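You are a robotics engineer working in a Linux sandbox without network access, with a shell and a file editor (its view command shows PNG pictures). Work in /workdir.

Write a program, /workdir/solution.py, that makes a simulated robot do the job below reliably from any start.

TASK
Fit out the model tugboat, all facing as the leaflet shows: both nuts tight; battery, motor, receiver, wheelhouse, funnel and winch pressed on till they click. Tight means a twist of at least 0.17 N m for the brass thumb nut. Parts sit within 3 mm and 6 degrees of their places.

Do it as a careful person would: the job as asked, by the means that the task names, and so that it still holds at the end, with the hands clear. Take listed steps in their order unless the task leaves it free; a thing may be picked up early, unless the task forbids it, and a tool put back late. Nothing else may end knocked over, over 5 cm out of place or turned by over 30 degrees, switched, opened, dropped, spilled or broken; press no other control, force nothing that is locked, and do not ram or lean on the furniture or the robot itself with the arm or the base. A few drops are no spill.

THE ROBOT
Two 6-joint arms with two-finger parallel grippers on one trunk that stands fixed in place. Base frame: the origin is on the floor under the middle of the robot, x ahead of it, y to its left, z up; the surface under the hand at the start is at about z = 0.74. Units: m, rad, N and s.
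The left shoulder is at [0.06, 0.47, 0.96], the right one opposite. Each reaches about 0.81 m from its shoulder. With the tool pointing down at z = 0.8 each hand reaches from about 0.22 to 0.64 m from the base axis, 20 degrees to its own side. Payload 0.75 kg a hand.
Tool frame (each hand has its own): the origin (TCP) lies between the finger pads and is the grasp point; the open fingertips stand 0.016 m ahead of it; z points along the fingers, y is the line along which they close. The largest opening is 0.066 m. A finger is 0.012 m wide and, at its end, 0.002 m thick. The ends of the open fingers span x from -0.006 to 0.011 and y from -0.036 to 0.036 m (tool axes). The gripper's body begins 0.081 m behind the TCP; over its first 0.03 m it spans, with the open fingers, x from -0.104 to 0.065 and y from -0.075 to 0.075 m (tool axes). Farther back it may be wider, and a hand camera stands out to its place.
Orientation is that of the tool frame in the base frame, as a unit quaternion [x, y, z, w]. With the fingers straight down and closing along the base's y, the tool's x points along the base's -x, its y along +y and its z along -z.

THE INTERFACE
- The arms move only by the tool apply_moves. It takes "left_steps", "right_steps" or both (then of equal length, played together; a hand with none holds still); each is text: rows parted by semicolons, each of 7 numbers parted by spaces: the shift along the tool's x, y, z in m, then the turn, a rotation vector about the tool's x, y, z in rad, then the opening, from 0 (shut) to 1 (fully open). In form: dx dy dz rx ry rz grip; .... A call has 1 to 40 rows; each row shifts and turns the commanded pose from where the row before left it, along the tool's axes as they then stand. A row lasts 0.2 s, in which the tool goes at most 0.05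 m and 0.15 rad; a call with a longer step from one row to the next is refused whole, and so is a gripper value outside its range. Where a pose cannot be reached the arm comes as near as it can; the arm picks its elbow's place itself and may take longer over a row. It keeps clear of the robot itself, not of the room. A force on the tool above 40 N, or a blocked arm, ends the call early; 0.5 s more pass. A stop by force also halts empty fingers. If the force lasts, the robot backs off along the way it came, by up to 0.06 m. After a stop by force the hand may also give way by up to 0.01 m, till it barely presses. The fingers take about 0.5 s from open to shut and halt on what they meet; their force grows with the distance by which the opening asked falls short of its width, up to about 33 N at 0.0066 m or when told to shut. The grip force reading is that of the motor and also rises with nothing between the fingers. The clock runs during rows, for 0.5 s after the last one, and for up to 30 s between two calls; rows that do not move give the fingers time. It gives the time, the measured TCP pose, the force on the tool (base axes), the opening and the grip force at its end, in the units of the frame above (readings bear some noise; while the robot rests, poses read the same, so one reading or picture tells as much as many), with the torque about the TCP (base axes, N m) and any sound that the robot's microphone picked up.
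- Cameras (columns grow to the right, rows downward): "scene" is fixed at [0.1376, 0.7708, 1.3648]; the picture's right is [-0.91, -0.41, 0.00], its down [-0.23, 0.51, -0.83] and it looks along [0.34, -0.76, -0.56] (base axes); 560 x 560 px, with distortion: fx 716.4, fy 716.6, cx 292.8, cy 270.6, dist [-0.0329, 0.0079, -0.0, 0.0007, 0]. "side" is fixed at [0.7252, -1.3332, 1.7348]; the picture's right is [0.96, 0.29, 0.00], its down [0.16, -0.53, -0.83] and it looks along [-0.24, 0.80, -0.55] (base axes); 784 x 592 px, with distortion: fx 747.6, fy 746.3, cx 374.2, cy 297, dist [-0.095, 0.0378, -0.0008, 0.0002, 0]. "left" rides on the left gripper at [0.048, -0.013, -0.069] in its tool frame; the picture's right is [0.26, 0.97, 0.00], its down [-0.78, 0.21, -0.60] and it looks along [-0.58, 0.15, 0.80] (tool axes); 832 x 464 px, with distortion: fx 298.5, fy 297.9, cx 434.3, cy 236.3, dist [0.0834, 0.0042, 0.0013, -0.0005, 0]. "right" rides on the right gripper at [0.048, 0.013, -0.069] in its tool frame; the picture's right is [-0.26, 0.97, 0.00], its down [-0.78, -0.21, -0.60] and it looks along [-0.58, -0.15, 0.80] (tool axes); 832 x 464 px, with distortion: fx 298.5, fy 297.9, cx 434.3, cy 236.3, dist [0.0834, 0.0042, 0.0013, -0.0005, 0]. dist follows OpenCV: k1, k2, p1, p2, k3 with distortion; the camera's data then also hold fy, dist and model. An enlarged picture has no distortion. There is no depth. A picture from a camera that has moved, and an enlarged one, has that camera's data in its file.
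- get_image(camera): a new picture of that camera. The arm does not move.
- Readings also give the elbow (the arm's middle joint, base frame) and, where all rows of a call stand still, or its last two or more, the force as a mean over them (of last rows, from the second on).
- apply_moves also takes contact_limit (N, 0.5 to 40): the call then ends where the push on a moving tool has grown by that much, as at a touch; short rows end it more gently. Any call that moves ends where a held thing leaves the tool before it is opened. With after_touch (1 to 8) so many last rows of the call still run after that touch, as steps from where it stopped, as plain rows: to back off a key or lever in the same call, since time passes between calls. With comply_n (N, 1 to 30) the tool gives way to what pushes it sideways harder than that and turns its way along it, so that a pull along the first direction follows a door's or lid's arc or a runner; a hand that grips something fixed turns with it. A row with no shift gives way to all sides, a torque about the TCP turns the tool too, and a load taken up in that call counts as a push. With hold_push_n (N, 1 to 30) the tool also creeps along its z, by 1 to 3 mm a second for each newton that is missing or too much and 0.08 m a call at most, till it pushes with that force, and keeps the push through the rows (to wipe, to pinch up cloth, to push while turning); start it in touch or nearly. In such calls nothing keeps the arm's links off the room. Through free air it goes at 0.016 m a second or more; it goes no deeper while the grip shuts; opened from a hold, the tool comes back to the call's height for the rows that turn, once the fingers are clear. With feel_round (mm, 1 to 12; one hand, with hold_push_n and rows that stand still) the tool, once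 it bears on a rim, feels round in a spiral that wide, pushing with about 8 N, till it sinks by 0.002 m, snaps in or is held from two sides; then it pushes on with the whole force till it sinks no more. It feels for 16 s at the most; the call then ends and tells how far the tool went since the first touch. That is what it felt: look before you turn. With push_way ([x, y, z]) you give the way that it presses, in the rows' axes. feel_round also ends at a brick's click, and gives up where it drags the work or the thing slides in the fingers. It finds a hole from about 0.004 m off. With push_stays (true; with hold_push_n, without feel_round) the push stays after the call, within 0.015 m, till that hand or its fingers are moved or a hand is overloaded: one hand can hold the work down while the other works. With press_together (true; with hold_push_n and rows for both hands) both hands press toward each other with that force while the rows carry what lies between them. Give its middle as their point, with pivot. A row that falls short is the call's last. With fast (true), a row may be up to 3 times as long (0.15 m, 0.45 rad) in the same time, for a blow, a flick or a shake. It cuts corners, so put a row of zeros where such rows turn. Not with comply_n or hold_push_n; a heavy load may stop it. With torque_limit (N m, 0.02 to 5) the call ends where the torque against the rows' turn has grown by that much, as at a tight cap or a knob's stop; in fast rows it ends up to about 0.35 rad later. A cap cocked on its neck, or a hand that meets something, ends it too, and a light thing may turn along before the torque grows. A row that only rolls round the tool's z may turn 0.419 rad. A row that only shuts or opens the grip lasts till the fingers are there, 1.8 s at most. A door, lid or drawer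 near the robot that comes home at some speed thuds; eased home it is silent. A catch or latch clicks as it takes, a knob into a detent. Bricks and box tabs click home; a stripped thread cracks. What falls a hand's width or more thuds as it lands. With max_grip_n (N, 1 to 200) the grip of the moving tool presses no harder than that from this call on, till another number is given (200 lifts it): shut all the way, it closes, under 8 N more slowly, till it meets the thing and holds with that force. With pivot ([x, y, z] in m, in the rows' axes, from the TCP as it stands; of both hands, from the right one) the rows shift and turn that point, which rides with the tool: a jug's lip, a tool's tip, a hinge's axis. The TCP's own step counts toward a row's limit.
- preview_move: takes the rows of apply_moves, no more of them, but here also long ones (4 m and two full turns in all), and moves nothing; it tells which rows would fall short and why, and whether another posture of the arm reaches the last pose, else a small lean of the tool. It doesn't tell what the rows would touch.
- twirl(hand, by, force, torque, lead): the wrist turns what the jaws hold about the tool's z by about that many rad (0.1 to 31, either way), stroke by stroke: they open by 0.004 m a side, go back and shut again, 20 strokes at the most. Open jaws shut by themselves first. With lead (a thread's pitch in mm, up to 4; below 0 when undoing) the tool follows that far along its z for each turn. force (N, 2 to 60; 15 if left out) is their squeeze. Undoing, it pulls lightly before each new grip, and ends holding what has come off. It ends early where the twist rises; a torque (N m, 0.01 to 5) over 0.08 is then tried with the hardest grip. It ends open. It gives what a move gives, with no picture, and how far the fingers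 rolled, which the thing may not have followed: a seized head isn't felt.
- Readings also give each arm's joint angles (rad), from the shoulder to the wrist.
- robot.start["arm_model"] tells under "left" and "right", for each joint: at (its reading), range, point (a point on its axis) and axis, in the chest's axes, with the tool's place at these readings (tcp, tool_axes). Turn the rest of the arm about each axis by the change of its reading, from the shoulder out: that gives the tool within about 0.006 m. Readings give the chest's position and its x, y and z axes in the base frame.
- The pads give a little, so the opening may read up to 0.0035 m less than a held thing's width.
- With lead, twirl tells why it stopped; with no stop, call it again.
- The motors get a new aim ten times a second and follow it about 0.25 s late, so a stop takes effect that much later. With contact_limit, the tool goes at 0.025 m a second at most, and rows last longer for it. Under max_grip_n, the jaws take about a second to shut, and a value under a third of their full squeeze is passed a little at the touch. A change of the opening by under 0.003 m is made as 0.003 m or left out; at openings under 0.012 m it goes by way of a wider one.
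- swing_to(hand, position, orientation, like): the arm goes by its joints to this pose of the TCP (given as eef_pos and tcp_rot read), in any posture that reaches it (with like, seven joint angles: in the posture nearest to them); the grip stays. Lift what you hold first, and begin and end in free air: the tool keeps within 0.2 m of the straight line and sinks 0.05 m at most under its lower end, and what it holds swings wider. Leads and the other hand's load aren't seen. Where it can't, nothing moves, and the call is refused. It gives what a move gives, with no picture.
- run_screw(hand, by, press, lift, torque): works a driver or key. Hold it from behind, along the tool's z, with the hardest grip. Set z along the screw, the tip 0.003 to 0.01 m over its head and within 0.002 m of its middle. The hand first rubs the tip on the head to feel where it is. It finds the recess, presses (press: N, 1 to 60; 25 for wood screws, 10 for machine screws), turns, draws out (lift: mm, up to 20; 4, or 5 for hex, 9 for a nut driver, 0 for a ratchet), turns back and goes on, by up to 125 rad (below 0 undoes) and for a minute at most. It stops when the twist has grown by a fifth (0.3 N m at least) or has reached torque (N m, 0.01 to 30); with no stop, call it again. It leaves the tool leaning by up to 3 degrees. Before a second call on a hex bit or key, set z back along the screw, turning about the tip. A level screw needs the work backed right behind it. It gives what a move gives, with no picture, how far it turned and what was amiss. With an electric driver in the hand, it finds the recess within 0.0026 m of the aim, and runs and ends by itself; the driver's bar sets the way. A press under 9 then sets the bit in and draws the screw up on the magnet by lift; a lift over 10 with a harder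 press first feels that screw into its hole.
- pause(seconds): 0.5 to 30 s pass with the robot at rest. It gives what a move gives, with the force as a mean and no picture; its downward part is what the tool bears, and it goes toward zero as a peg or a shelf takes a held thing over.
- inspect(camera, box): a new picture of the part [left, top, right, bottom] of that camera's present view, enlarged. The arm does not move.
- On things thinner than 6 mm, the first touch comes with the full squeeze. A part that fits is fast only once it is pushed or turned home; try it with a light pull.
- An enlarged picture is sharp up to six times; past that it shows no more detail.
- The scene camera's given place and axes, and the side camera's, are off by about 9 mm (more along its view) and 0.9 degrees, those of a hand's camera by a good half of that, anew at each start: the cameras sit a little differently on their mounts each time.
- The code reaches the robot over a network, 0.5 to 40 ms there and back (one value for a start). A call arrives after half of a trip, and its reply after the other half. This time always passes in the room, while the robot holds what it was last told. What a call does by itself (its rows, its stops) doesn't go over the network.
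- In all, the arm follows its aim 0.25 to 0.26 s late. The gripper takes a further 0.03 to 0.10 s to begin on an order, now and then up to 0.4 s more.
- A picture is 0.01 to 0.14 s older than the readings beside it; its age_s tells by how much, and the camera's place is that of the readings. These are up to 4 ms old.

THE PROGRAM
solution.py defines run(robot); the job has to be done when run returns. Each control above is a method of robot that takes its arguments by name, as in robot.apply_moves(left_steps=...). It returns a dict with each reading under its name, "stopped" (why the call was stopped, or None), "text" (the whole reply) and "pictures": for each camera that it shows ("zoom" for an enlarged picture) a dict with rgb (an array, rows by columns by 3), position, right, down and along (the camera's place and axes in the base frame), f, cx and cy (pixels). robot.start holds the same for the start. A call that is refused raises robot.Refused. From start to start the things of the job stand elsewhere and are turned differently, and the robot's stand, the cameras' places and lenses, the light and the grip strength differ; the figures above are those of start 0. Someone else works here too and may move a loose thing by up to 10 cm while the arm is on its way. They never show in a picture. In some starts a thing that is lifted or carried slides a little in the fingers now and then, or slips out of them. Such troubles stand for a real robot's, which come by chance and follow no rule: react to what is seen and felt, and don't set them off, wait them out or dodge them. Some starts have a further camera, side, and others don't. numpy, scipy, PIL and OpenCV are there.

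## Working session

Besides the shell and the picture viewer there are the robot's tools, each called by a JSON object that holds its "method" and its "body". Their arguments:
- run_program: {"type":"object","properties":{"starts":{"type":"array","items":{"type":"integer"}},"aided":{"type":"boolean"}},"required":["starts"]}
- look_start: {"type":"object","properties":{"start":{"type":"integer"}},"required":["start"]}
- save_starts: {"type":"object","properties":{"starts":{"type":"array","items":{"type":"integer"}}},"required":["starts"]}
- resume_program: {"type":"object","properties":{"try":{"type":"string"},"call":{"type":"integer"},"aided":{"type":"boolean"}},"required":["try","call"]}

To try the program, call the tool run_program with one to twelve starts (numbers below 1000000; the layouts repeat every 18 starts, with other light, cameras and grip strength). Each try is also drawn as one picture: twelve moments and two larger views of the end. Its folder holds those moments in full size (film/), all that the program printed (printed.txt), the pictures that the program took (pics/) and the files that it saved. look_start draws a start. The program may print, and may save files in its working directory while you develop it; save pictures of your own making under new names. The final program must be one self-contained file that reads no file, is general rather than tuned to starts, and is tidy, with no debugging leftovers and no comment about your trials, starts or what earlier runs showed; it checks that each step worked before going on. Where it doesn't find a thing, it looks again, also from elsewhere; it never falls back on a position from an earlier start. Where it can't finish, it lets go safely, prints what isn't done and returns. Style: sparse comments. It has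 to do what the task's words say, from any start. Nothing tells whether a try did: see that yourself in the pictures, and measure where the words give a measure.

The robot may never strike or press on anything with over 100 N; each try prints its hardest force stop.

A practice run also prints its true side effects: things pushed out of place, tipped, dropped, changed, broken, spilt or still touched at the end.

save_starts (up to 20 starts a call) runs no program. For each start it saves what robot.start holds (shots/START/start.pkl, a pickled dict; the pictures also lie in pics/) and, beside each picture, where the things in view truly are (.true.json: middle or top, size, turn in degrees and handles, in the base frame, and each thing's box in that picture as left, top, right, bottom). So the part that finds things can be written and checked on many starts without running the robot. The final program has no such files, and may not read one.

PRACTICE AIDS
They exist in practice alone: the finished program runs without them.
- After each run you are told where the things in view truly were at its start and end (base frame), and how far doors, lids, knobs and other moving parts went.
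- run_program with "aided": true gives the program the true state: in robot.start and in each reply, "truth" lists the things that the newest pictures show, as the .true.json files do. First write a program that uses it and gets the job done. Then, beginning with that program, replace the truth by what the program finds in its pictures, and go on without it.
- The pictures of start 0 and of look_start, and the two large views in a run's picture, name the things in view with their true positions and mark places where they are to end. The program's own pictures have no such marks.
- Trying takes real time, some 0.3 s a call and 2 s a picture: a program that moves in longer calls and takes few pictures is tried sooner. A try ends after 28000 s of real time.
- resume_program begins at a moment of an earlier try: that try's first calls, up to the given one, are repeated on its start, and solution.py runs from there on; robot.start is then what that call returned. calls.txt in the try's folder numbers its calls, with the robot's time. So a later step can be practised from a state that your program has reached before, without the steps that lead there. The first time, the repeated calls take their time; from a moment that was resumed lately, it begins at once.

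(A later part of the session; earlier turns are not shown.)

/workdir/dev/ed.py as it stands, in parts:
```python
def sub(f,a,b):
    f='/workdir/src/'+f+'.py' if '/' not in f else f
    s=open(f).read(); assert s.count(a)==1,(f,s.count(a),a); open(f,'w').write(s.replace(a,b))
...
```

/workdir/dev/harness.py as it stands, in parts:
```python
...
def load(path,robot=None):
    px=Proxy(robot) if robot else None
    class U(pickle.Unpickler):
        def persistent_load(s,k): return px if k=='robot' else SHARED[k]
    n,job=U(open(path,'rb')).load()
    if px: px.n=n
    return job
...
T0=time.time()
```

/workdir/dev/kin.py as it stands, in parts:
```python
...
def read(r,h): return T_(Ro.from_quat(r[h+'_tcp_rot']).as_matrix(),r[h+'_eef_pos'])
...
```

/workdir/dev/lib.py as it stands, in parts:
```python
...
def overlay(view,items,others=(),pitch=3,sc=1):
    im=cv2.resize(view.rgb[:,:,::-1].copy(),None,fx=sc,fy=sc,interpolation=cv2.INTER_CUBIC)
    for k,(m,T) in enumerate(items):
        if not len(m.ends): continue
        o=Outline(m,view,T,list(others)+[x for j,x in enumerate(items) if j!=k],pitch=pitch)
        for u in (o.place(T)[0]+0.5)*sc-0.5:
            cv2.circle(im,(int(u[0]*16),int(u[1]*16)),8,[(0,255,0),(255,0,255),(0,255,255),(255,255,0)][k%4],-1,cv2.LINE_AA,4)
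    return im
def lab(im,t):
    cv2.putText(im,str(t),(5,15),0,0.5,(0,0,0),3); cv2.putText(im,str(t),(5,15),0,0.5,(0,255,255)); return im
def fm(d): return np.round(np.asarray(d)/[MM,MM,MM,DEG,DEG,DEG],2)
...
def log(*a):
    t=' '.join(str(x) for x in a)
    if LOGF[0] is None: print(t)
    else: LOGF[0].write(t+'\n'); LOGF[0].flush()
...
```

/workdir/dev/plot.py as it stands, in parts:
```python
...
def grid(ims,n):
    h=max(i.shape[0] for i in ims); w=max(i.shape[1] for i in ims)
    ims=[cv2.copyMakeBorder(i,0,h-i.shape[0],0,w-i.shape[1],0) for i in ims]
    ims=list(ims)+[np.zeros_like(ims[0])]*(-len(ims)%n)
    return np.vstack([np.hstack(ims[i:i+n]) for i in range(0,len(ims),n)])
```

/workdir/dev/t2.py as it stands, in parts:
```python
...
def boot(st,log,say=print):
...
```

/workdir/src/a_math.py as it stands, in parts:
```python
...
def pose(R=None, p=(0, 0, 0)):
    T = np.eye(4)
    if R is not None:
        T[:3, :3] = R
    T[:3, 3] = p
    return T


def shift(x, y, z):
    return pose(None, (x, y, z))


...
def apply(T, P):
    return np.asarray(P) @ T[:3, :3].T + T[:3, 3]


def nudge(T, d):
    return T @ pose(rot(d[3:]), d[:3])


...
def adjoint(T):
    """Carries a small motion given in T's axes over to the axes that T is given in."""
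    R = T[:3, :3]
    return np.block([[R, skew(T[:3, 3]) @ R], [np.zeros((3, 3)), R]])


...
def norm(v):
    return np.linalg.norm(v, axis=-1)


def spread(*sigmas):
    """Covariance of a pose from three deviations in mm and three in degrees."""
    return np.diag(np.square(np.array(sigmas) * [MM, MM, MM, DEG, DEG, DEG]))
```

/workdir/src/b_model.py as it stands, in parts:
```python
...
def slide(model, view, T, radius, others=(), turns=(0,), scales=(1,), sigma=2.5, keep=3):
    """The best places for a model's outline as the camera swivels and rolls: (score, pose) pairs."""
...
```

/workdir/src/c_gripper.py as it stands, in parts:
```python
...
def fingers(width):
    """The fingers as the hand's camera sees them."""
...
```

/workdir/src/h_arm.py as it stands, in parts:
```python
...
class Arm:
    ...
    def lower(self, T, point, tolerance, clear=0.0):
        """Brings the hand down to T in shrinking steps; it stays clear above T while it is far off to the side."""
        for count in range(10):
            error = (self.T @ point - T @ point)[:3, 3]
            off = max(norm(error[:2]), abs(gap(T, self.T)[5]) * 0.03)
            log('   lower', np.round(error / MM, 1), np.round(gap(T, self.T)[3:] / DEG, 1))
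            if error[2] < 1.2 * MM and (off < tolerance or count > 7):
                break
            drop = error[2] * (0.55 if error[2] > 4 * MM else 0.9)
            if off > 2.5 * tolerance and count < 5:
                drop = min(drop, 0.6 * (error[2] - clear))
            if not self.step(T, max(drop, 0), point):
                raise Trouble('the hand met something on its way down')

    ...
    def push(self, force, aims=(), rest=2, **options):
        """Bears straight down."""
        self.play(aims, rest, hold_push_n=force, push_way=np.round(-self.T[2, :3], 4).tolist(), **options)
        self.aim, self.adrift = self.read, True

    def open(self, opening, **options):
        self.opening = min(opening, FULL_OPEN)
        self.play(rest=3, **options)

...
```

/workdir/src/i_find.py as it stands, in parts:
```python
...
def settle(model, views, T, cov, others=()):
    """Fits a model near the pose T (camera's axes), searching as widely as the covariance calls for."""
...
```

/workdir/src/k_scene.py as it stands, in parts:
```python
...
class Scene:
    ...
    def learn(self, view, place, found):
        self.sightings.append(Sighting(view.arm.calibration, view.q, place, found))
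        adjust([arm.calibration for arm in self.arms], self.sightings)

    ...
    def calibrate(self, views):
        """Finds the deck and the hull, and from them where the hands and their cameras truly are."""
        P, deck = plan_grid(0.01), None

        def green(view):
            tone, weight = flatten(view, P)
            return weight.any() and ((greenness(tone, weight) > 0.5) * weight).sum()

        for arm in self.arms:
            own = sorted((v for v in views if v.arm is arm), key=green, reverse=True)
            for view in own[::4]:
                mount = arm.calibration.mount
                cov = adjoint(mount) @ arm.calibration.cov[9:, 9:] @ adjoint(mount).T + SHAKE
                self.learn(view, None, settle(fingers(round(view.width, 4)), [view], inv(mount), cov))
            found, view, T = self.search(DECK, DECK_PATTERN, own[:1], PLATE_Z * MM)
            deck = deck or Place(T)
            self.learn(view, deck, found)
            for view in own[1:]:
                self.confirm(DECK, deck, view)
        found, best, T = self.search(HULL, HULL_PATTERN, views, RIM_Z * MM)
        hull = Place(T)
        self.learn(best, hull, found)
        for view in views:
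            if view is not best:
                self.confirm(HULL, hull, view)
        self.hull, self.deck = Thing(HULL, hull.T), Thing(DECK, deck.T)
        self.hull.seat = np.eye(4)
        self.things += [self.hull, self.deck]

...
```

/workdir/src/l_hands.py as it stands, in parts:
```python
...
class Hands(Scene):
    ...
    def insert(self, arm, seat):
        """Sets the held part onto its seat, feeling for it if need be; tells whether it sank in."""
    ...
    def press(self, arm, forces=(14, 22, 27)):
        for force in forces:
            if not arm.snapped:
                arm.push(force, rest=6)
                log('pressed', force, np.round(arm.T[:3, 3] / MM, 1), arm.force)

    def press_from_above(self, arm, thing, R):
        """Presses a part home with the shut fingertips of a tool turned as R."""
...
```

```bash
cd /workdir; cat src/i_find.py src/ia_recognise.py
```

```text
# ---------------------------------------------------------------- finding things

def camera(view):
    calibration = view.arm.calibration
    return calibration.tool(view.q) @ calibration.mount


def own_fingers(view):
    return [(fingers(round(view.width, 4)), inv(view.arm.calibration.mount))]


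def doubt(view, T, cov):
    """Covariance, in its own axes, of the pose in which the view should show a thing at T."""
    calibration = view.arm.calibration
    J = adjoint(inv(T) @ camera(view))
    slopes = calibration.slopes(view.q)
    return J @ (slopes @ calibration.cov @ slopes.T + SHAKE) @ J.T + cov


def visible(view, P):
    """Where the view shows the points P, and which of them it shows clear of the fingers."""
    if not hasattr(view, 'hidden'):
        uv = np.stack(np.meshgrid(*(np.arange(0, n + 6, 6) for n in view.size)), -1)
        hit = cast(own_fingers(view), view.rays(uv))[3].reshape(uv.shape[:2]) >= 0
        view.hidden = cv2.dilate(hit.astype(np.float32), np.ones((3, 3)))
    X = apply(inv(camera(view)), P)
    uv = view.project(X)
    return uv, view.inside(uv) & (X[..., 2] > 0.02) & (sample(view.hidden, uv / 6) < 0.1)


def plan_grid(step):
    return np.stack(np.meshgrid(np.arange(0.12, 0.9, step), np.arange(-0.8, 0.8, step), TABLE, indexing='ij'), -1)[:, :, 0]


def flatten(view, P):
    """The view's tones at the points P of a level plane, and the weight that each deserves."""
    uv, shown = visible(view, P)
    sight = camera(view)[:3, 3] - P
    steep = sight[..., 2] / norm(sight)
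    return sample(view.blurred(0.8), uv), shown * (steep > 0.45) * steep ** 4


def greenness(tone, weight):
    green = tone @ np.array([-0.5, 1, -0.5], np.float32)
    return np.clip((green - np.median(green[weight > 0])) / 0.08 - 1, -0.3, 1)


def contrast(tone, weight):
    light = tone.mean(2)
    return np.clip(light - cv2.GaussianBlur(light, (0, 0), 4), -0.3, 0.3)


DECK_PATTERN = greenness, [(inset(OUTLINE, -15), -1), (OUTLINE, 1), (box(-75, 69, -22, 22, 0, 0)[[0, 2, 6, 4], :2], -1)]
HULL_PATTERN = contrast, [(inset(OUTLINE, -2), -1), (inset(OUTLINE, 4.3), 1), (inset(OUTLINE, 11), 0)]


def match(pattern, views, height, foot=0.0, keep=6):
    """Likely poses of a boat-shaped thing whose pattern lies at a height over its foot."""
    feature, shapes = pattern
    step, half = 3 * MM, 64
    P = plan_grid(step) + UP * (foot + height)
    total, weights = 0, 1e-3
    for view in views:
        tone, weight = flatten(view, P)
        if weight.any():
            total, weights = total + feature(tone, weight) * weight, weights + weight
    image = np.pad(np.broadcast_to(total / weights, P.shape[:2]).astype(np.float32), half)
    found = []
    for yaw in np.arange(0, 360, 3) * DEG:
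        template = np.zeros((2 * half + 1, 2 * half + 1), np.uint8) + 128
        for outline, value in shapes:
            corners = outline @ rot(UP * yaw)[:2, :2].T * MM / step + half
            cv2.fillPoly(template, [np.round(corners[:, ::-1] * 16).astype(np.int32)], 128 + 100 * value, cv2.LINE_AA, 4)
        score = cv2.matchTemplate(image, template.astype(np.float32) - 128, cv2.TM_CCORR)
        at = np.unravel_index(score.argmax(), score.shape)
        found.append((score[at], flat(P[at] - UP * height, yaw)))
    peaks = [f for i, f in enumerate(found) if f[0] >= max(found[i - 1][0], found[(i + 1) % len(found)][0])]
    return [T for _, T in sorted(peaks, key=lambda f: -f[0])[:keep]]


def settle(model, views, T, cov, others=()):
    """Fits a model near the pose T (camera's axes), searching as widely as the covariance calls for."""
    view = views[0]
    points = model.points[::len(model.points) // 40 + 1]
    sigmas = np.linalg.cholesky(cov + 1e-12 * np.eye(6)).T
    uv = view.project(apply(T, points))
    near = view.inside(uv, -50)
    if not near.any():
        return Fit(T, np.zeros((6, 6)), 0.0, 0)
    moves = np.array([view.project(apply(nudge(T, d), points[near])) - uv[near] for d in sigmas])
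    radius = 2.5 * np.sqrt((moves ** 2).sum((0, 2)).mean())
    starts = [T]
    if radius > 10:
        turn = np.sqrt(np.trace(cov[3:, 3:]))
        turns = np.arange(-int(min(2 * turn, 0.25) / 0.05), int(min(2 * turn, 0.25) / 0.05) + 1) * 0.05
        starts += [S for _, S in slide(model, view, T, min(radius, 90), others, turns, sigma=2.5 if radius < 30 else 4)]
    reaches = (6, 4, 3) if radius < 6 else (10, 6, 3) if radius < 30 else (20, 12, 6, 3)
    fits = [fit(model, views, S, cov * 4, others, reaches, prior=T) for S in starts]
    stiffness = np.linalg.inv(cov * 4)
    return max(fits, key=lambda f: f.support * np.sqrt(f.count) / (1 + gap(T, f.T) @ stiffness @ gap(T, f.T) / 40))


# ---------------------------------------------------------------- telling the loose parts apart

CELL, DOT, SKETCH, BEARINGS = 3 * MM, 2 * MM, 21, 36


def unhidden(view, P, things):
    uv, shown = visible(view, P)
    for thing in things:
        back = inv(thing.T)
        shown[shown] = thing.model.entry(apply(back, camera(view)[:3, 3]), apply(back, P[shown]), 7 * MM)[0] > 1
    return uv, shown


def worth(view, P, things):
    """How good a look the view has at the points P."""
    uv, shown = unhidden(view, P, things)
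    sight = camera(view)[:3, 3] - P
    steep = sight[..., 2] / norm(sight)
    return uv, shown * (steep > 0.45) * steep ** 2 * 0.3 / np.maximum(norm(sight), 0.2)


def oddness(tone):
    light = tone.mean(-1)
    return np.hypot(norm(tone - light[..., None]) / 0.13, light / np.where(light > 0, 0.4, 0.6))


def find_ground(view, things):
    """Gives the view its tones relative to the bare table's, and how unlike bare table each pixel is."""
    P = plan_grid(0.01)
    uv, shown = unhidden(view, P[(P[..., 0] > 0.22) & (P[..., 0] < 0.66) & (np.abs(P[..., 1]) < 0.38)], things)
    tone, edges = view.blurred(1.0), norm(view.field(0))
    ground = np.median(sample(tone, uv[shown]), 0) if shown.sum() > 20 else np.log(np.add(TABLE_GREY, 24))
    small, busy = (cv2.resize(a, None, fx=0.125, fy=0.125, interpolation=cv2.INTER_AREA) for a in (tone, edges))
    for _ in range(3):
        weight = np.float32((busy < 0.1) & (oddness(small - ground) < 0.7))[..., None] + 1e-4
        ground = (cv2.GaussianBlur(weight * small + 1e-3 * ground, (0, 0), 6)
                  / (cv2.GaussianBlur(weight, (0, 0), 6)[..., None] + 1e-3))
    view.relative = tone - cv2.resize(np.float32(ground), tuple(view.size))
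    odd = np.minimum(np.maximum(oddness(view.relative) ** 2, 3 * edges), 1)
    view.clutter = cv2.morphologyEx(np.float32(odd), cv2.MORPH_CLOSE, np.ones((9, 9)))


def clutter_map(views, things):
    """The share of the views in which each cell of the table is not bare, and how well the cell is seen."""
    total, weights = 0, 0
    for view in views:
        uv, weight = worth(view, plan_grid(CELL) + UP * 4 * MM, things)
        total, weights = total + weight * sample(view.clutter, uv), weights + weight
    return (total + 1e-3) / (weights + 1e-3), weights


def disc(diameter):
    return cv2.getStructuringElement(cv2.MORPH_ELLIPSE, (int(diameter / CELL) | 1,) * 2)


def broad(mask, diameter):
    return cv2.morphologyEx(np.uint8(mask), cv2.MORPH_OPEN, disc(diameter)) > 0


def distance(mask):
    """From each cell to the mask's edge; below 0 inside."""
    return (cv2.distanceTransform(np.uint8(~mask), cv2.DIST_L2, 5) - cv2.distanceTransform(np.uint8(mask), cv2.DIST_L2, 5)) * CELL


def clearance(things, P):
    return np.min([thing.model.room(apply(inv(thing.T), P)) for thing in things], 0)


class Table:
    """The table top, and what else than the known things stands on it."""

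    LOW, SLOPE = 0.085, 1.8

    def __init__(self, views, things):
        P = plan_grid(CELL)
        share, weight = clutter_map(views, things)
        known = clearance(things, P + UP * 2 * MM) < 12 * MM
        labels = cv2.connectedComponents(np.uint8(~broad(share > 0.6, 0.014) | known), connectivity=4)[1]
        bare = labels == np.bincount(labels[known]).argmax()
        top = np.zeros(bare.shape, np.uint8)
        cv2.fillConvexPoly(top, np.int32(cv2.boxPoints(cv2.minAreaRect(cv2.findNonZero(np.uint8(broad(bare, 0.03)))))), 1)
        self.corner = P[0, 0, :2]
        self.edge = -distance(top > 0)
        apart = (distance(known) > 0.035) & (self.edge > 0.045)
        self.other = distance(broad(~bare & ~known & (top > 0), 0.075) | broad(~bare & apart, 0.03))
        self.spots = P[(self.edge > 0) & broad((share > 0.65) & (weight > 0.02), 0.015) & ~known
                       & ~broad((share > 0.6) & ~known, 0.12)]
        self.bare = np.float32((share < 0.55) | known)

    def at(self, grid, P):
        return sample(grid, ((P[..., :2] - self.corner) / CELL)[..., ::-1])

    def room(self, P):
        """Level distance from the other things, which are taken to be the taller the broader they are."""
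        height = P[..., 2] - TABLE
        return self.at(self.other, P) + (height > self.LOW) * height / self.SLOPE


def screen(middle, sight, half):
    """A square of dots facing along the sight, and its axes."""
    right = np.cross(UP, sight) / norm(np.cross(UP, sight))
    axes = np.array([np.cross(sight, right), right])
    return middle + (np.indices((2 * half + 1,) * 2).transpose(1, 2, 0) - half) @ axes * DOT, axes


def traits(tone):
    """Hue, lightness and edges of a small picture, each kept within bounds."""
    tone = cv2.GaussianBlur(np.float32(tone), (0, 0), 0.6)
    hue = tone[..., :3] @ np.array([[0.7, -0.4], [0, 0.8], [-0.7, -0.4]])
    light = tone[..., :3].mean(2)
    gx, gy = np.gradient(tone, axis=(0, 1))
    xx, yy, xy = (gx * gx).sum(2), (gy * gy).sum(2), (gx * gy).sum(2)
    edges = np.dstack([xx - yy, 2 * xy]) / (xx + yy + 0.09 ** 2)[..., None]
    return np.float32(np.dstack([hue / np.hypot(norm(hue), 0.3)[..., None], 0.6 * light / np.hypot(light, 0.6), edges]))


@functools.lru_cache(60)
def sketches(model, slope, far):
    """The traits of a model seen from each bearing at a slope, and the dots that tell of it."""
    looks, windows = [], []
    for bearing in np.arange(BEARINGS) * 2 * np.pi / BEARINGS:
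        sight = rot(UP * bearing) @ [np.cos(slope), 0, np.sin(slope)]
        dots = screen(UP * 15 * MM, sight, SKETCH)[0]
        t, face = (a.reshape(dots.shape[:2]) for a in model.entry(UP * 15 * MM + far * sight, dots.reshape(-1, 3)))
        hit = np.isfinite(t)
        looks.append(traits(np.dstack([model.tones[face] - np.log(np.add(TABLE_GREY, 24)), 0 * hit + 0.4]) * hit[..., None]))
        windows.append(cv2.dilate(np.float32(hit), cv2.getStructuringElement(cv2.MORPH_ELLIPSE, (9, 9))))
    looks, windows = np.array(looks), np.array(windows)
    return looks.reshape(BEARINGS, -1), (looks ** 2).sum(3).reshape(BEARINGS, -1), windows.reshape(BEARINGS, -1)


def likeness(models, views, spots, things):
    """For spots close together: how much each model, at each yaw, looks like what the views show."""
    middle = spots.mean(0) + UP * 15 * MM
    near = middle + box(-12, 12, -12, 12, -12, 0) * MM
    ranked = sorted(((worth(view, near, things)[1].mean(), i) for i, view in enumerate(views)), reverse=True)
    total, weights = np.zeros((len(spots), len(models), BEARINGS)), 0.03
    for weight, i in ranked[:5]:
        if weight <= 0.2 * ranked[0][0]:
            break
        sight = camera(views[i])[:3, 3] - middle
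        dots, axes = screen(middle, sight / norm(sight), SKETCH + 12)
        uv, shown = unhidden(views[i], dots - sight / norm(sight) * 5 * MM, things)
        seen = traits(sample(views[i].relative, visible(views[i], dots)[0])) * shown[..., None]
        corners = np.round((spots - spots.mean(0)) @ axes.T / DOT).astype(int).clip(-12, 12) + 12
        seen, power, shown = (np.array([a[r:r + 2 * SKETCH + 1, c:c + 2 * SKETCH + 1].ravel() for r, c in corners])
                              for a in (seen, (seen ** 2).sum(2), np.float32(shown)))
        slope = min(round(np.arcsin(sight[2] / norm(sight)) / DEG / 10) * 10, 88) * DEG
        order = (round(np.arctan2(sight[1], sight[0]) / (2 * np.pi) * BEARINGS) - np.arange(BEARINGS)) % BEARINGS
        for k, model in enumerate(models):
            looks, powers, windows = sketches(model, slope, 0.3 if norm(sight) > 0.19 else 0.12)
            due = shown @ powers.T
            share = weight * (due / powers.sum(1)) ** 2
            alike = seen @ looks.T / np.sqrt((due + 1) * (power @ windows.T + 0.15 * due + 1))
            total[:, k] += (share * alike)[:, order]
            weights = weights + np.eye(len(models))[k][:, None] * share[:, None, order]
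    return total / weights


def has_bore(views, T, things):
    """Tells a thumb nut from a domed one by the dark hole in its top."""
    centres = apply(T, level(np.indices((7, 7)).reshape(2, -1).T - 3, 16) * MM)
    total, weights = 0, 1e-3
    for view in views:
        uv, weight = worth(view, centres, things)
        if weight.min() > 0:
            light = view.relative.mean(2)
            around = sample(light, visible(view, centres[:, None] + circle(0, 7 * MM, n=10))[0])
            total += weight.mean() * np.clip((around.min(1) - sample(light, uv)).max(), 0, 0.4)
            weights += weight.mean()
    return total / weights > 0.2


def recognise(views, spots, table, things):
    """What lies at the spots, the likeliest first: (likeness, kind, pose)."""
    tiles = np.unique(spots // 0.03, axis=0, return_inverse=True)[1].ravel()
    guesses, found = [], []
    for tile in set(tiles):
        group = spots[tiles == tile]
        score = likeness([kind.model for kind in SMALL], views, group, things)
        for k, kind in enumerate(SMALL):
            spot, yaw = np.unravel_index(score[:, k].argmax(), score[:, k].shape)
            bare = table.at(table.bare, group[spot] + circle(0, kind.radius + 18 * MM)).mean()
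            guesses.append((score[spot, k, yaw] - 0.15 * (1 - bare), kind, flat(group[spot], yaw * 2 * np.pi / BEARINGS)))
    for score, kind, T in sorted(guesses, key=lambda guess: -guess[0]):
        if score > 0.25 and all(norm((T - S)[:2, 3]) > 0.7 * (kind.radius + other.radius) + 4 * MM for _, other, S in found):
            found.append((score, kind, T))
    return [(score, kind, T) for score, kind, T in found if kind is not NUT or has_bore(views, T, things)]
```

View /workdir/runs/026_start5/f.jpg

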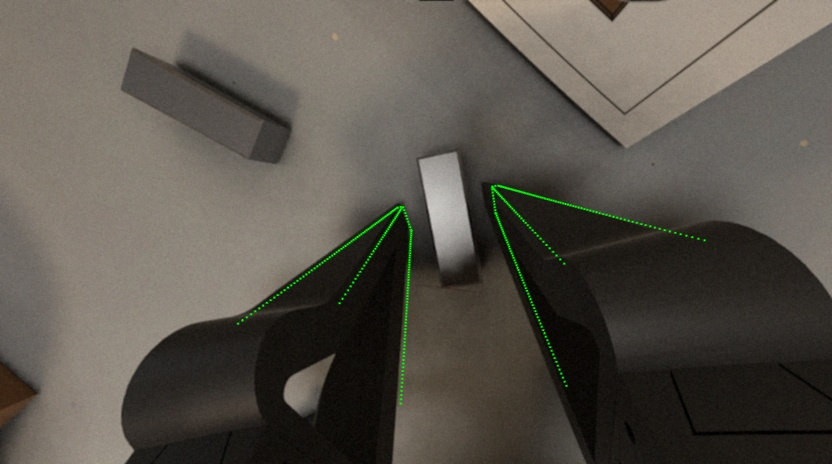

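```bash
cd /workdir; cat solution.py; ls runs/024_start9 | grep -E "pkl"; ls runs/024_start0 | grep pkl; ls runs/024_start5; ls v | head -50; du -sh runs
```

```text
import sys; sys.path.insert(0,'/workdir/dev')
from harness import *
def run(robot):
    openlog(); job=load(f'/workdir/runs/024_start{start_no()}/found.pkl',robot); arm=job.arms[1]; arm.note(robot.start); T=arm.T; arm.adrift=True; arm.aim=arm.read; arm.opening=.022
    log(np.round(arm.q,3),arm.chain.limits.T, np.round(arm.calibration.x,4))
    v=arm.picture(); m=fingers(round(v.width,4)); cv2.imwrite('f.jpg',overlay(v,[(m,inv(arm.calibration.mount))]))
    for p,S in (((.6125,-.1034),T),((.62,-.17),T),((.52,-.04),T),((.43,-.17),T),((.43,-.17),upright((0,0,0)))):
        arm.travel(pose(S[:3,:3],(*p,.79)),lambda w:.86); arm.push(3,rest=16); log(p,np.round(arm.T[:3,3],4),'low',round(apply(arm.T,FINGER_POINTS)[:,2].min(),4),arm.force)
done_111.pkl
done_138.pkl
done_167.pkl
done_193.pkl
done_219.pkl
done_249.pkl
done_274.pkl
found.pkl
over_100.pkl
over_127.pkl
over_156.pkl
over_183.pkl
over_210.pkl
over_236.pkl
over_266.pkl
done_185.pkl
done_288.pkl
done_315.pkl
done_374.pkl
done_401.pkl
done_432.pkl
done_456.pkl
found.pkl
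over_176.pkl
over_278.pkl
over_304.pkl
over_350.pkl
over_390.pkl
over_417.pkl
over_448.pkl
calls.txt
film
film.png
found.pkl
log.txt
o047_lying.jpg
o055_held.jpg
o068_lying.jpg
o085_lying.jpg
pics
printed.txt
solution.py
Ts.pkl
a.png
b.png
boat.pkl
d7.txt
finger.pkl
found0.pkl
found1.pkl
found10.pkl
found11.pkl
found13.pkl
found14.pkl
found15.pkl
found16.pkl
found17.pkl
found2.pkl
found3.pkl
found4.pkl
found5.pkl
found6.pkl
found7.pkl
found8.pkl
found9.pkl
hull.pkl
hull2.pkl
hull3.pkl
leaf.png
m0.png
m1.png
m14.png
m2.png
m4.png
mem.txt
o1.txt
o2.txt
partp.pkl
parts.pkl
share0.npz
share1.npz
share10.npz
share11.npz
share13.npz
share14.npz
share15.npz
share16.npz
share17.npz
share2.npz
share3.npz
share4.npz
share5.npz
3.4G	runs
```

```bash
cd /workdir; ls runs | tr '\n' ' '; ls runs/018_start5 runs/019_start5 2>/dev/null; ls runs/024_start5/pics | head -30 | tr '\n' ' '; cat dev/d8.py; cat dev/fingerfit.py; cat dev/t8.py
```

```text
002_start12 003_start0 004_start0 005_start8 006_start8 007_start0 007_start2 007_start7 007_start9 008_start13 008_start16 008_start9 009_start9 010_start9 011_start11 012_start11 013_start11 014_start11 015_start11 016_start11 017_start11 018_start0 018_start1 018_start2 018_start3 018_start4 018_start5 018_start6 018_start7 018_start8 019_start10 019_start11 019_start12 019_start13 019_start14 019_start15 019_start16 019_start17 019_start2 019_start7 019_start9 020_start0 020_start1 020_start3 021_start1 022_start1 023_start1 024_start0 024_start3 024_start5 024_start9 025_start5 026_start5 runs/018_start5:
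boot.pkl
calls.txt
film
film.png
log.txt
pics
printed.txt
solution.py
000_left.json 000_left.png 000_right.json 000_right.png 000_scene.json 000_scene.png 000_side.json 000_side.png 006_left.json 006_left.png 009_left.json 009_left.png 011_left.json 011_left.png 014_left.json 014_left.png 017_left.json 017_left.png 019_left.json 019_left.png 022_left.json 022_left.png 024_left.json 024_left.png 027_left.json 027_left.png 029_left.json 029_left.png 033_right.json 033_right.png from harness import *
import lib
ims=[]
for k in [*range(12),*range(13,18)]:
    job=load(f'v/found{k}.pkl'); d=np.load(f'v/share{k}.npz'); lib.clutter_map=lambda *a:(d['share'],d['weight'])
    job.table=t=Table(None,job.things); P=plan_grid(CELL)
    im=np.repeat(np.uint8(230-120*d['share'])[...,None],3,2); im[d['weight']<.02]=(255,200,200); im[t.edge<0]//=3; im[t.other<0]=(0,0,255); im[clearance(job.things,P+UP*.002)<0]=(0,120,0)
    im=im[:235,30:480][::-1,::-1].copy(); lab(im,k); ims.append(im)
    if len(sys.argv)>1:
        job.robot=Proxy.__new__(Proxy); job.robot.n=0; lib.LOGF[0]=open('/dev/null','w'); save(job,f'v/found{k}'); lib.LOGF[0]=None
ims.append(0*im)
cv2.imwrite('v/a.png',np.vstack([np.hstack(ims[i:i+3]) for i in range(0,18,3)]))
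from lib import *
p0=dict(zt=14,xa=-5.2,xb=5.2,t0=1.2,ka=25.5,kb=11.5,yi=4.6,yo=20.5,ba=0.,bb=0.)
def build(p,w):
    g=type('P',(),p); z1=g.zt-50
    a,b=g.xa-g.ka*50/67,g.xb+g.kb*50/62
    one=np.array([(x,y,g.zt) for x in(g.xa,g.xb) for y in(0,g.t0)]+[(x,y,z1) for x in(a,b) for y in(g.yi,g.yo)],float)
    base=np.vstack([one[4:]+[0,0,.5],lathe((16,0,g.zt-72),[(10.5,6),(10.5,25.5)],axis=1,n=12),box(-30,22,6,25.5,g.zt-92,g.zt-66)])
    bump=lathe((16,0,g.zt-72),[(12,5),(12,27)],axis=1,n=12)
    back=np.vstack([one[4:]+[0,0,.5],box(-30,17,6,25.5,g.zt-92,g.zt-63)])
    f=lambda S:[(S+[0,w*500,0])*[1,s,1] for s in(1,-1)]
    return f(one),[],f(bump)+f(back)
def calib(views,ws,T0,p):
    m=Model(*build(p,ws[0])); best=None; out=[]
    for dz in(-8,0,8):
        for sc,T in slide(m,views[0],shift(0,0,dz*MM)@T0,60,sigma=4,keep=2):
            T=pose(T0[:3,:3],T[:3,3])
            f=fit(m,views[:1],T,spread(6,6,6,.6,.6,.6),reaches=(24,12,6,3),prior=T0)
            if best is None or f.support>best.support: best=f
    return best
if __name__=='__main__':
    log=pickle.load(open('runs/006_start8/log.pkl','rb')); shots=[]
    for h,ids in(('left',range(54,62)),('right',range(64,72))):
        T0=inv(View(log[ids[0]]['pic']).given)@readT(log[ids[0]]['r'],h)
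        s=dict(views=[View(log[i]['pic']) for i in ids],args=[(log[i]['r'][h+'_width'],) for i in ids],prior=T0,name=h); shots.append(s)
    for k in range(18):
        if k==8: continue
        d=pickle.load(open(f'shots/{k}/start.pkl','rb'))
        for h in('left','right'):
            v=View(d['pictures'][h]); shots.append(dict(views=[v],args=[(0.066,)],prior=inv(v.given)@readT(d,h),name=f'{k}{h}'))
    p=p0
    for rnd in range(2):
        for s in shots: s['T']=calib(s['views'],s['args'][0],s['prior'],p).T
        p=param_fit(build,p,shots,reaches=(10,8,6,4,3,3),cov=spread(4,4,4,.5,.5,.5),sig=dict(zt=6,xa=3,xb=3,ka=4,kb=4,yo=4))
    E=np.array([fm(gap(inv(s['prior']),inv(s['T']))) for s in shots]); print(E.mean(0),E.std(0))
    for s in shots[:12]: print(s['name'],round(s['support'],2),fm(gap(s['prior'],s['T'])))
    print(np.round([s['support'] for s in shots],2))
    pickle.dump((p,{s['name']:s['T'] for s in shots}),open('v/finger.pkl','wb'))
    cv2.imwrite('v/a.png',grid([lab(overlay(s['views'][k],[(Model(*build(p,*s['args'][k])),s['T'])]),s['name']) for s,k in((shots[0],0),(shots[0],5),(shots[1],4),(shots[4],0))],2))
from harness import *
# offline walk through the plans
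for k in map(int,sys.argv[1:]):
    job=load(f'v/found{k}.pkl'); job.__class__=Job; job.hull.seat=np.eye(4); out=[]; import lib; lib.log=lambda *a:out.append(a) if a[0] in('plan','room') else 0; t0=time.time()
    class A: pass
    def take(arm,thing,grasp,pl): arm.held=thing; arm.grasp=grasp; arm.grip=inv(grasp.T)@flat(grasp.contact,grasp.skew)@flat(-grasp.contact)
    def set_down(arm,T): arm.held.T=T; out.append(('>',np.round(T[:2,3],2)))
    job.approach=lambda *a:True; job.take=take; job.set_down=set_down; job.insert=job.inspect_seat=lambda *a:True
    job.lift=job.hover=job.let_go=job.see_boat=job.see_lying=job.use=lambda *a:0; job.drag=lambda arm,way:job.move_boat(shift(*way)@job.hull.T); lib.CHECK[0]=lambda *a:0
    for a in job.arms: a.picture=a.travel=lambda *a:0
    try:
        for kind in KINDS:
            for seat in kind.seats: job.fit(kind,seat)
    except Trouble as e: out.append(('FAIL',e))
    print(k,round(time.time()-t0),' '.join('%s%s%d%s'%(o[1][:3],o[2][0].upper(),abs(o[6]),('/%d'%o[8] if o[8] else '')+('(%.0f)'%o[10] if o[10]>4 else '')) if o[0]=='plan' else 'ROOM%d,%d'%(o[1][0]*1e3,o[3]*1e3) if o[0]=='room' else '>' if o[0]=='>' else str(o) for o in out),flush=True)
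    if out[-1][0]=='FAIL' or os.environ.get('DRAW'):
        t=job.choose(kind,seat) if out[-1][0]=='FAIL' else job.deck; pl=job.planner(t); S=job.hull.T@seat; st=pl.stands(S[:3,3])
        print('  at',np.round(t.T[:2,3],3),'seat',np.round(S[:2,3],3),'pick',pl.picks().min((1,2,3)),'put',[pl.judge_seat(a,grasps(kind,0),S).min() for a in job.arms],len(st))
        P=plan_grid(CELL); im=np.zeros((*P.shape[:2],3),np.uint8)+200; im[job.table.edge<0]=0; im[job.table.other<0]=(0,0,255); im[clearance(job.things,P+UP*.002)<0]=(0,120,0)
        for p in st[:,0,:2,3]: q=(p-job.table.corner)/CELL; cv2.circle(im,(int(q[1]),int(q[0])),2,(255,0,0),-1)
        cv2.imwrite(f'v/m{k}.png',im[::-1,::-1])
```

```bash
cd /workdir; cat > dev/f1.py <<'EOF'
from harness import *
# finger views of every boot
out={}
for k in range(18):
    f=[f for f in sorted(glob.glob(f'runs/01[89]_start{k}/boot.pkl'))]
    if not f: print('none',k); continue
    job=load(f[-1]); 
    V=getattr(job,'views',None)
    if V is None: print('noviews',k); continue
    for a in job.arms:
        own=[v for v in V if v.arm is a]
        S=np.array([v.rgb for v in own])
        v=copy.copy(own[0]); v.arm=None
        for n in ('hidden',): v.__dict__.pop(n,None)
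        v.rgb=np.uint8(np.exp(np.log(S+24.).mean(0))-24); v.p80=np.uint8(np.percentile(S,70,axis=0)); v.nominal=a.calibration.nominal; v.x=a.calibration.x.copy(); v.single=S[::4].copy()
        out[k,a.side]=v; print(k,a.side,len(own),[round(o.width,4) for o in own[:2]],fm(a.calibration.x[9:]))
pickle.dump(out,open('v/fviews.pkl','wb'))
EOF
python3 dev/f1.py
```

```text
0 left 10 [0.0661, 0.0661] [ 0.83  2.68 -7.58 -0.28  0.5  -0.32]
0 right 10 [0.0661, 0.0661] [-3.28  2.06  3.82  0.63  0.42  0.14]
1 left 10 [0.0659, 0.0659] [ 2.63  4.63 -7.81 -0.16 -0.38 -0.07]
1 right 10 [0.0659, 0.0659] [ 5.   -0.48  5.56  0.2  -0.42 -0.69]
2 left 11 [0.066, 0.066] [1.02 3.22 8.89 0.56 0.07 0.33]
2 right 11 [0.066, 0.066] [ 4.26  1.76 -4.38 -0.19 -0.36 -0.43]
3 left 10 [0.0659, 0.0659] [ 3.   -0.96 -2.48  0.65  0.1  -0.5 ]
3 right 10 [0.0659, 0.0659] [3.56 5.79 1.96 0.12 0.16 0.63]
4 left 10 [0.066, 0.066] [-1.27  6.43 -9.44  0.49 -0.86  0.2 ]
4 right 10 [0.066, 0.066] [ 4.84  1.53  4.64  0.69 -0.11 -0.39]
5 left 10 [0.066, 0.066] [ 6.85  0.94 -6.48 -0.05 -0.07  0.13]
5 right 10 [0.066, 0.066] [-7.23 -0.95 -5.89  1.16  0.8  -0.56]
6 left 10 [0.066, 0.066] [ 2.5   1.    3.38 -0.37 -0.09  0.27]
6 right 10 [0.066, 0.066] [ 2.71 -0.54 10.63  0.01 -0.79 -0.29]
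7 left 12 [0.0659, 0.0659] [-4.3  -0.59 -1.23 -0.12  0.23 -0.06]
7 right 10 [0.0659, 0.0659] [-0.48 -4.4   7.35  0.15 -0.32  0.22]
8 left 10 [0.066, 0.066] [ 3.19 -2.29 -4.5  -0.7   0.29 -0.17]
8 right 10 [0.066, 0.066] [ 2.43  5.52  3.65  0.34 -0.36  0.09]
9 left 10 [0.066, 0.066] [ 7.55  3.36 -4.29  0.67 -0.22  0.33]
9 right 10 [0.066, 0.066] [ 3.81  1.62  1.46  0.59 -0.09  0.15]
10 left 10 [0.066, 0.066] [ -0.74  -3.61 -11.2    0.34   0.16   0.14]
10 right 10 [0.066, 0.066] [ 1.98  6.48  1.84  0.53  0.56 -0.96]
11 left 14 [0.066, 0.066] [ 2.01  3.99 -5.82  0.61 -0.32 -0.13]
11 right 10 [0.066, 0.066] [-6.37 -3.92 -4.54  0.01 -0.28 -0.43]
none 12
13 left 11 [0.066, 0.066] [-0.63  1.05  1.02 -0.45 -0.15  0.05]
13 right 13 [0.066, 0.066] [-1.07 -7.44 -1.56 -0.39  0.34 -0.39]
14 left 10 [0.066, 0.066] [-5.73  1.98  0.01  0.63  0.3   0.57]
14 right 14 [0.066, 0.066] [ 2.23  9.71 -1.63  0.34 -0.51 -0.36]
15 left 10 [0.066, 0.066] [-2.06 -2.39  1.46 -0.27 -0.29  0.52]
15 right 14 [0.066, 0.066] [-7.77 -4.64 -1.18 -0.22  0.01 -0.05]
16 left 12 [0.066, 0.066] [ 4.35 -0.08 -2.73  0.37 -0.92  0.94]
16 right 10 [0.066, 0.066] [-2.26  4.23  1.51  0.09 -0.3   0.03]
17 left 10 [0.066, 0.066] [ 0.16 -2.46 -4.92  0.13 -0.27  0.14]
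17 right 10 [0.066, 0.066] [ 4.76  5.16  1.75  0.17 -0.37 -0.13]
```

```bash
cd /workdir; cat > dev/f2.py <<'EOF'
from harness import *
F=pickle.load(open('v/fviews.pkl','rb')); ims=[]
for key in [(5,'right'),(10,'left'),(6,'right'),(14,'right')]:
    v=F[key]; m=fingers(round(v.width,4)); v.rgb=np.uint8(255*(v.rgb/255.)**.55)
    ims.append(lab(overlay(v,[(m,inv(nudge(v.nominal,v.x[9:])))],pitch=8),key)[120:])
cv2.imwrite('v/a.png',grid(ims,2))
EOF
python3 dev/f2.py
```

```text
(no output)
```

View /workdir/v/a.png

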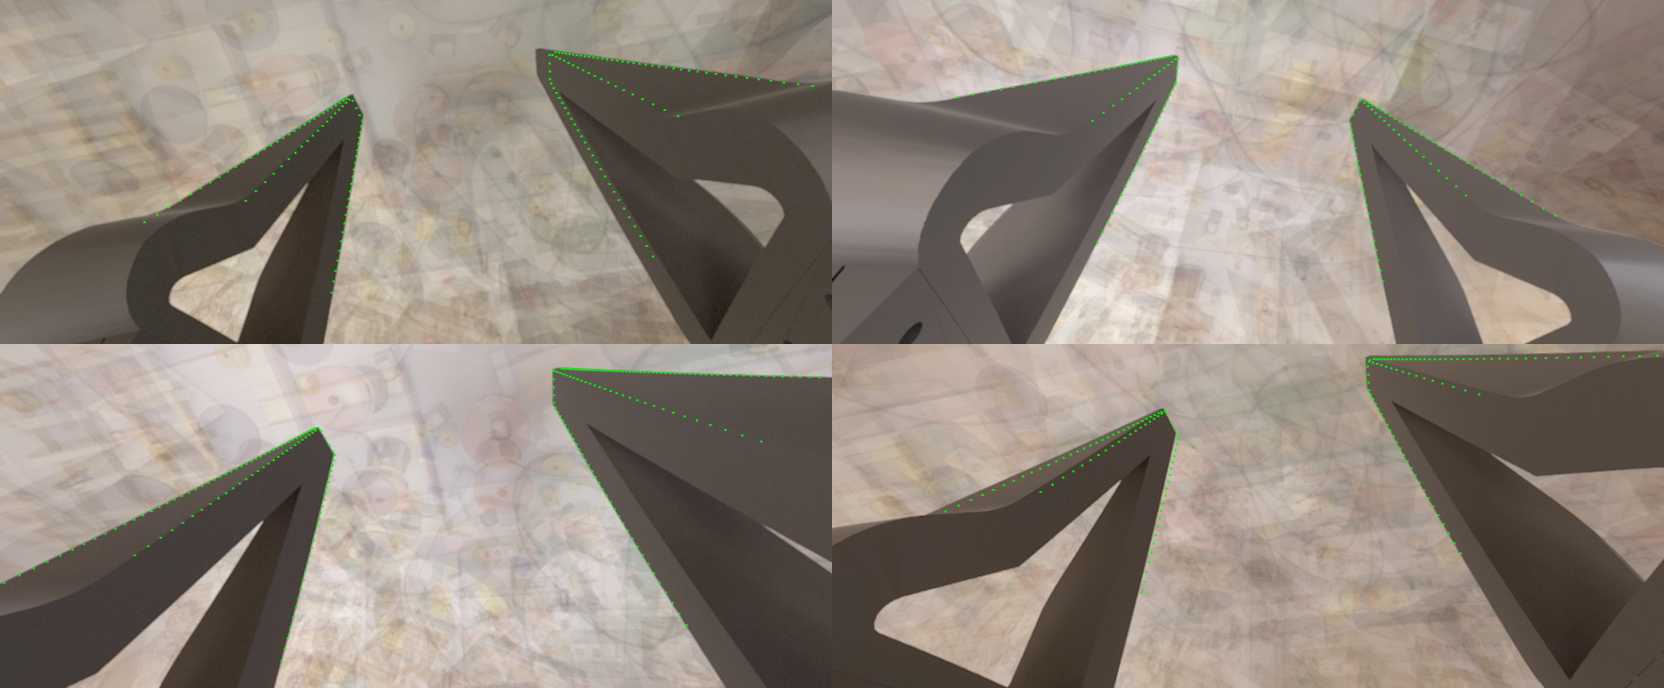

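```bash
cd /workdir; cat > dev/f3.py <<'EOF'
from harness import *
F=pickle.load(open('v/fviews.pkl','rb')); ims=[]; R={}
cov=spread(5,5,5,.6,.6,.6)
for key,v in F.items():
    m=fingers(round(v.width,4)); T0=inv(v.nominal); A=adjoint(v.nominal); C=A@cov@A.T; t0=time.time()
    fits=[]
    for d in box(-5,5,-5,5,-6,6)*MM:
        S=inv(nudge(v.nominal,np.r_[d,0,0,0]))
        for _,S in slide(m,v,S,60,sigma=4,keep=1):
            fits.append(fit(m,[v],pose(T0[:3,:3],S[:3,3]),C*2,(),(20,12,6,3,3),prior=T0))
    fits.sort(key=lambda f:-f.support); b=fits[0]; R[key]=b
    same=[norm(gap(inv(b.T),inv(f.T))[:3])<.001 for f in fits]
    print(key,round(b.support,2),b.count,sum(same),'next',[round(f.support,2) for f,s in zip(fits,same) if not s][:2],fm(gap(v.nominal,inv(b.T))),'diff tip',np.round((apply(nudge(v.nominal,v.x[9:])@b.T,TIP)-TIP)/MM,1),round(time.time()-t0,1))
pickle.dump(R,open('v/ffits.pkl','wb'))
EOF
python3 dev/f3.py
```

```text
(0, 'left') 0.84 195 4 next [np.float64(0.67), np.float64(0.67)] [ 1.07  2.6  -7.35 -0.4   0.34 -0.41] diff tip [ 0.3 -0.  -0.1] 0.3
(0, 'right') 0.85 254 8 next [] [-3.14  1.88  4.09  0.38  0.24  0.13] diff tip [ 0.3  0.2 -0.1] 0.3
(1, 'left') 0.84 193 4 next [np.float64(0.64), np.float64(0.64)] [ 1.99  4.21 -7.41 -0.46 -0.01 -0.13] diff tip [ 0.4 -0.1 -0.3] 0.3
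(1, 'right') 0.86 263 8 next [] [ 4.61 -0.3   5.66 -0.    0.02 -0.62] diff tip [ 0.6 -0.2  0.2] 0.3
(2, 'left') 0.88 289 7 next [np.float64(0.67)] [1.03 3.18 9.03 0.47 0.13 0.31] diff tip [ 0.2 -0.1 -0.1] 0.3
(2, 'right') 0.86 208 5 next [np.float64(0.72), np.float64(0.72)] [ 3.83  1.68 -4.35 -0.33 -0.04 -0.37] diff tip [ 0.2 -0.1  0. ] 0.3
(3, 'left') 0.81 224 5 next [np.float64(0.64), np.float64(0.64)] [ 2.95 -1.21 -2.26  0.45  0.14 -0.52] diff tip [ 0.2 -0.1 -0.2] 0.3
(3, 'right') 0.88 234 7 next [np.float64(0.74)] [ 3.57  5.58  2.07 -0.17  0.17  0.66] diff tip [0.3 0.  0. ] 0.3
(4, 'left') 0.82 182 3 next [np.float64(0.63), np.float64(0.59)] [-1.8   6.06 -9.16  0.21 -0.51  0.28] diff tip [ 0.3 -0.2 -0.2] 0.3
(4, 'right') 0.85 255 8 next [] [ 4.73  1.4   4.66  0.4   0.06 -0.33] diff tip [ 0.4 -0.1  0.1] 0.3
(5, 'left') 0.81 207 4 next [np.float64(0.61), np.float64(0.61)] [ 6.72  0.83 -6.32 -0.18 -0.05  0.09] diff tip [ 0.2  0.  -0.1] 0.3
(5, 'right') 0.84 187 2 next [np.float64(0.65), np.float64(0.65)] [ -3.57  -0.02 -12.76   0.55  -0.3    0.39] diff tip [-1.8 -2.3  6.6] 0.3
(6, 'left') 0.82 252 8 next [] [ 2.51  0.97  3.49 -0.47 -0.02  0.28] diff tip [ 0.1 -0.2 -0. ] 0.3
(6, 'right') 0.84 310 8 next [] [ 2.34 -0.56 10.62 -0.11 -0.41 -0.21] diff tip [ 0.2 -0.2  0.1] 0.3
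(7, 'left') 0.87 227 5 next [np.float64(0.71), np.float64(0.71)] [-4.15 -0.63 -1.19 -0.09  0.12 -0.12] diff tip [-0.   0.1 -0.1] 0.3
(7, 'right') 0.86 294 7 next [np.float64(0.47)] [-0.67 -4.41  7.38  0.12 -0.16  0.24] diff tip [ 0.1 -0.   0. ] 0.3
(8, 'left') 0.78 215 4 next [np.float64(0.65), np.float64(0.65)] [ 2.97 -2.4  -4.25 -0.83  0.36 -0.21] diff tip [ 0.3  0.  -0.2] 0.3
(8, 'right') 0.88 242 8 next [] [2.01 5.41 3.71 0.1  0.02 0.2 ] diff tip [ 0.4 -0.1  0. ] 0.3
(9, 'left') 0.81 213 6 next [np.float64(0.59), np.float64(0.59)] [ 7.03  3.07 -4.09  0.51  0.11  0.27] diff tip [ 0.2 -0.1 -0.2] 0.3
(9, 'right') 0.86 238 7 next [np.float64(0.74)] [ 4.01  1.61  1.58  0.44 -0.09  0.17] diff tip [ 0.3 -0.1  0. ] 0.3
(10, 'left') 0.78 188 5 next [np.float64(0.63), np.float64(0.51)] [ -0.69  -3.82 -10.95   0.21   0.16   0.07] diff tip [ 0.2 -0.1 -0.2] 0.3
(10, 'right') 0.91 192 4 next [np.float64(0.75), np.float64(0.75)] [ 5.18  8.15 -5.11  0.18  0.07 -0.31] diff tip [-1.6 -3.1  6.8] 0.3
(11, 'left') 0.85 202 4 next [np.float64(0.66), np.float64(0.66)] [ 1.83  3.83 -5.62  0.36 -0.14 -0.13] diff tip [ 0.3 -0.2 -0. ] 0.4
(11, 'right') 0.82 220 5 next [np.float64(0.56), np.float64(0.56)] [-6.39 -4.2  -4.29 -0.25 -0.11 -0.34] diff tip [ 0.4 -0.2 -0.1] 0.3
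(13, 'left') 0.81 238 8 next [] [-0.71  0.95  1.24 -0.51 -0.13  0.02] diff tip [ 0.1  0.  -0.2] 0.3
(13, 'right') 0.86 238 8 next [] [-0.76 -7.53 -1.52 -0.4   0.14 -0.4 ] diff tip [-0.   0.  -0.1] 0.3
(14, 'left') 0.82 228 8 next [] [-5.73  1.84  0.32  0.37  0.31  0.48] diff tip [ 0.4 -0.1 -0.1] 0.3
(14, 'right') 0.9 215 5 next [np.float64(0.77), np.float64(0.77)] [ 2.38  9.9  -1.17 -0.05 -0.17 -0.22] diff tip [ 1.2 -0.5  0. ] 0.3
(15, 'left') 0.81 245 8 next [] [-2.11 -2.45  1.6  -0.35 -0.34  0.47] diff tip [ 0.2  0.1 -0.1] 0.3
(15, 'right') 0.83 237 7 next [np.float64(0.58)] [-7.73 -4.58 -1.27 -0.14 -0.23 -0.1 ] diff tip [-0.2  0.3  0. ] 0.3
(16, 'left') 0.82 189 4 next [np.float64(0.64), np.float64(0.55)] [ 0.63  0.9  -9.47 -0.19  0.15  0.  ] diff tip [-1.7  2.5  6.5] 0.3
(16, 'right') 0.87 239 8 next [] [-2.42  4.32  1.47  0.21 -0.25  0.02] diff tip [-0.1  0.  -0. ] 0.3
(17, 'left') 0.8 214 7 next [np.float64(0.6)] [-0.27 -2.72 -4.55 -0.08 -0.1   0.05] diff tip [ 0.4  0.  -0.2] 0.3
(17, 'right') 0.9 229 7 next [np.float64(0.78)] [ 4.45  5.07  1.79 -0.08 -0.09 -0.04] diff tip [ 0.4 -0.1  0.1] 0.3
```

```bash
cd /workdir; cat dev/ed.py; cat > /tmp/e1.py <<'EOF'
import sys; sys.path.insert(0,'/workdir/dev')
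from ed import *
sub('k_scene','''            for view in own[::4]:
                mount = arm.calibration.mount
                cov = adjoint(mount) @ arm.calibration.cov[9:, 9:] @ adjoint(mount).T + SHAKE
                self.learn(view, None, settle(fingers(round(view.width, 4)), [view], inv(mount), cov))
''','''            self.learn(own[0], None, find_fingers(own))
''')
open('/workdir/src/i_find.py','a').write('''

def find_fingers(views):
    """Fits the fingers to the mean of one hand's views, in which all else blurs away."""
    view = copy.copy(views[0])
    view.rgb = np.uint8(np.mean([v.rgb for v in views], 0))
    model, mount = fingers(round(view.width, 4)), view.arm.calibration.nominal
    cov = adjoint(mount) @ spread(7, 7, 7, 0.8, 0.8, 0.8) @ adjoint(mount).T
    starts = [S for d in itertools.product((-5, 5), (-5, 5), (-13, -5, 3, 11))
              for _, S in slide(model, view, inv(mount @ shift(*np.multiply(d, MM))), 60, sigma=4, keep=1)]
    return max((fit(model, [view], pose(mount[:3, :3].T, S[:3, 3]), cov, (), (20, 12, 6, 3, 3), inv(mount)) for S in starts),
               key=lambda found: found.support)
''')
sub('h_arm','''        for count in range(10):
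            error = (self.T @ point - T @ point)[:3, 3]
''','''        lag = self.read[2, 3] - self.aim[2, 3]
        for count in range(10):
            error = (self.T @ point - T @ point)[:3, 3]
''')
sub('h_arm','''            if error[2] < 1.2 * MM and (off < tolerance or count > 7):
''','''            blocked = self.read[2, 3] - self.aim[2, 3] > lag + 12 * MM
            if blocked or error[2] < 1.2 * MM and (off < tolerance or count > 7):
''')
sub('h_arm','''np.round(gap(T, self.T)[3:] / DEG, 1))''','''np.round(gap(T, self.T)[3:] / DEG, 1), round((self.read[2, 3] - self.aim[2, 3] - lag) / MM, 1))''')
sub('l_hands','''                log('pressed', force, np.round(arm.T[:3, 3] / MM, 1), arm.force)
''','''                log('pressed', force, np.round(arm.T[:3, 3] / MM, 1), arm.force)
        arm.push(2, rest=5)
''')
EOF
python3 /tmp/e1.py; cat > dev/f4.py <<'EOF'
from harness import *
R=pickle.load(open('v/ffits.pkl','rb'))
for k in (5,10,16,14,4):
    job=load(sorted(glob.glob(f'runs/01[89]_start{k}/boot.pkl'))[-1])
    for a in job.arms:
        f=find_fingers([v for v in job.views if v.arm is a]); print(k,a.side,round(f.support,2),np.round((apply(inv(R[k,a.side].T)@f.T,TIP)-TIP)/MM,1))
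EOF
python3 dev/f4.py
```

```text
def sub(f,a,b):
    f='/workdir/src/'+f+'.py' if '/' not in f else f
    s=open(f).read(); assert s.count(a)==1,(f,s.count(a),a); open(f,'w').write(s.replace(a,b))
def cut(f,a,b,new):
    f='/workdir/src/'+f+'.py' if '/' not in f else f
    s=open(f).read(); assert s.count(a)==1,(f,s.count(a),a); i=s.index(a); j=s.index(b,i+len(a)) if b else len(s); open(f,'w').write(s[:i]+new+s[j:])
5 left 0.82 [-0. -0.  0.]
5 right 0.84 [ 0. -0.  0.]
10 left 0.78 [-0.  -0.   0.1]
10 right 0.91 [ 0. -0.  0.]
16 left 0.82 [-0. -0.  0.]
16 right 0.87 [0. 0. 0.]
14 left 0.84 [-0.  -0.   0.1]
14 right 0.91 [ 0. -0.  0.]
4 left 0.82 [-0. -0.  0.]
4 right 0.86 [ 0. -0.  0.]
```

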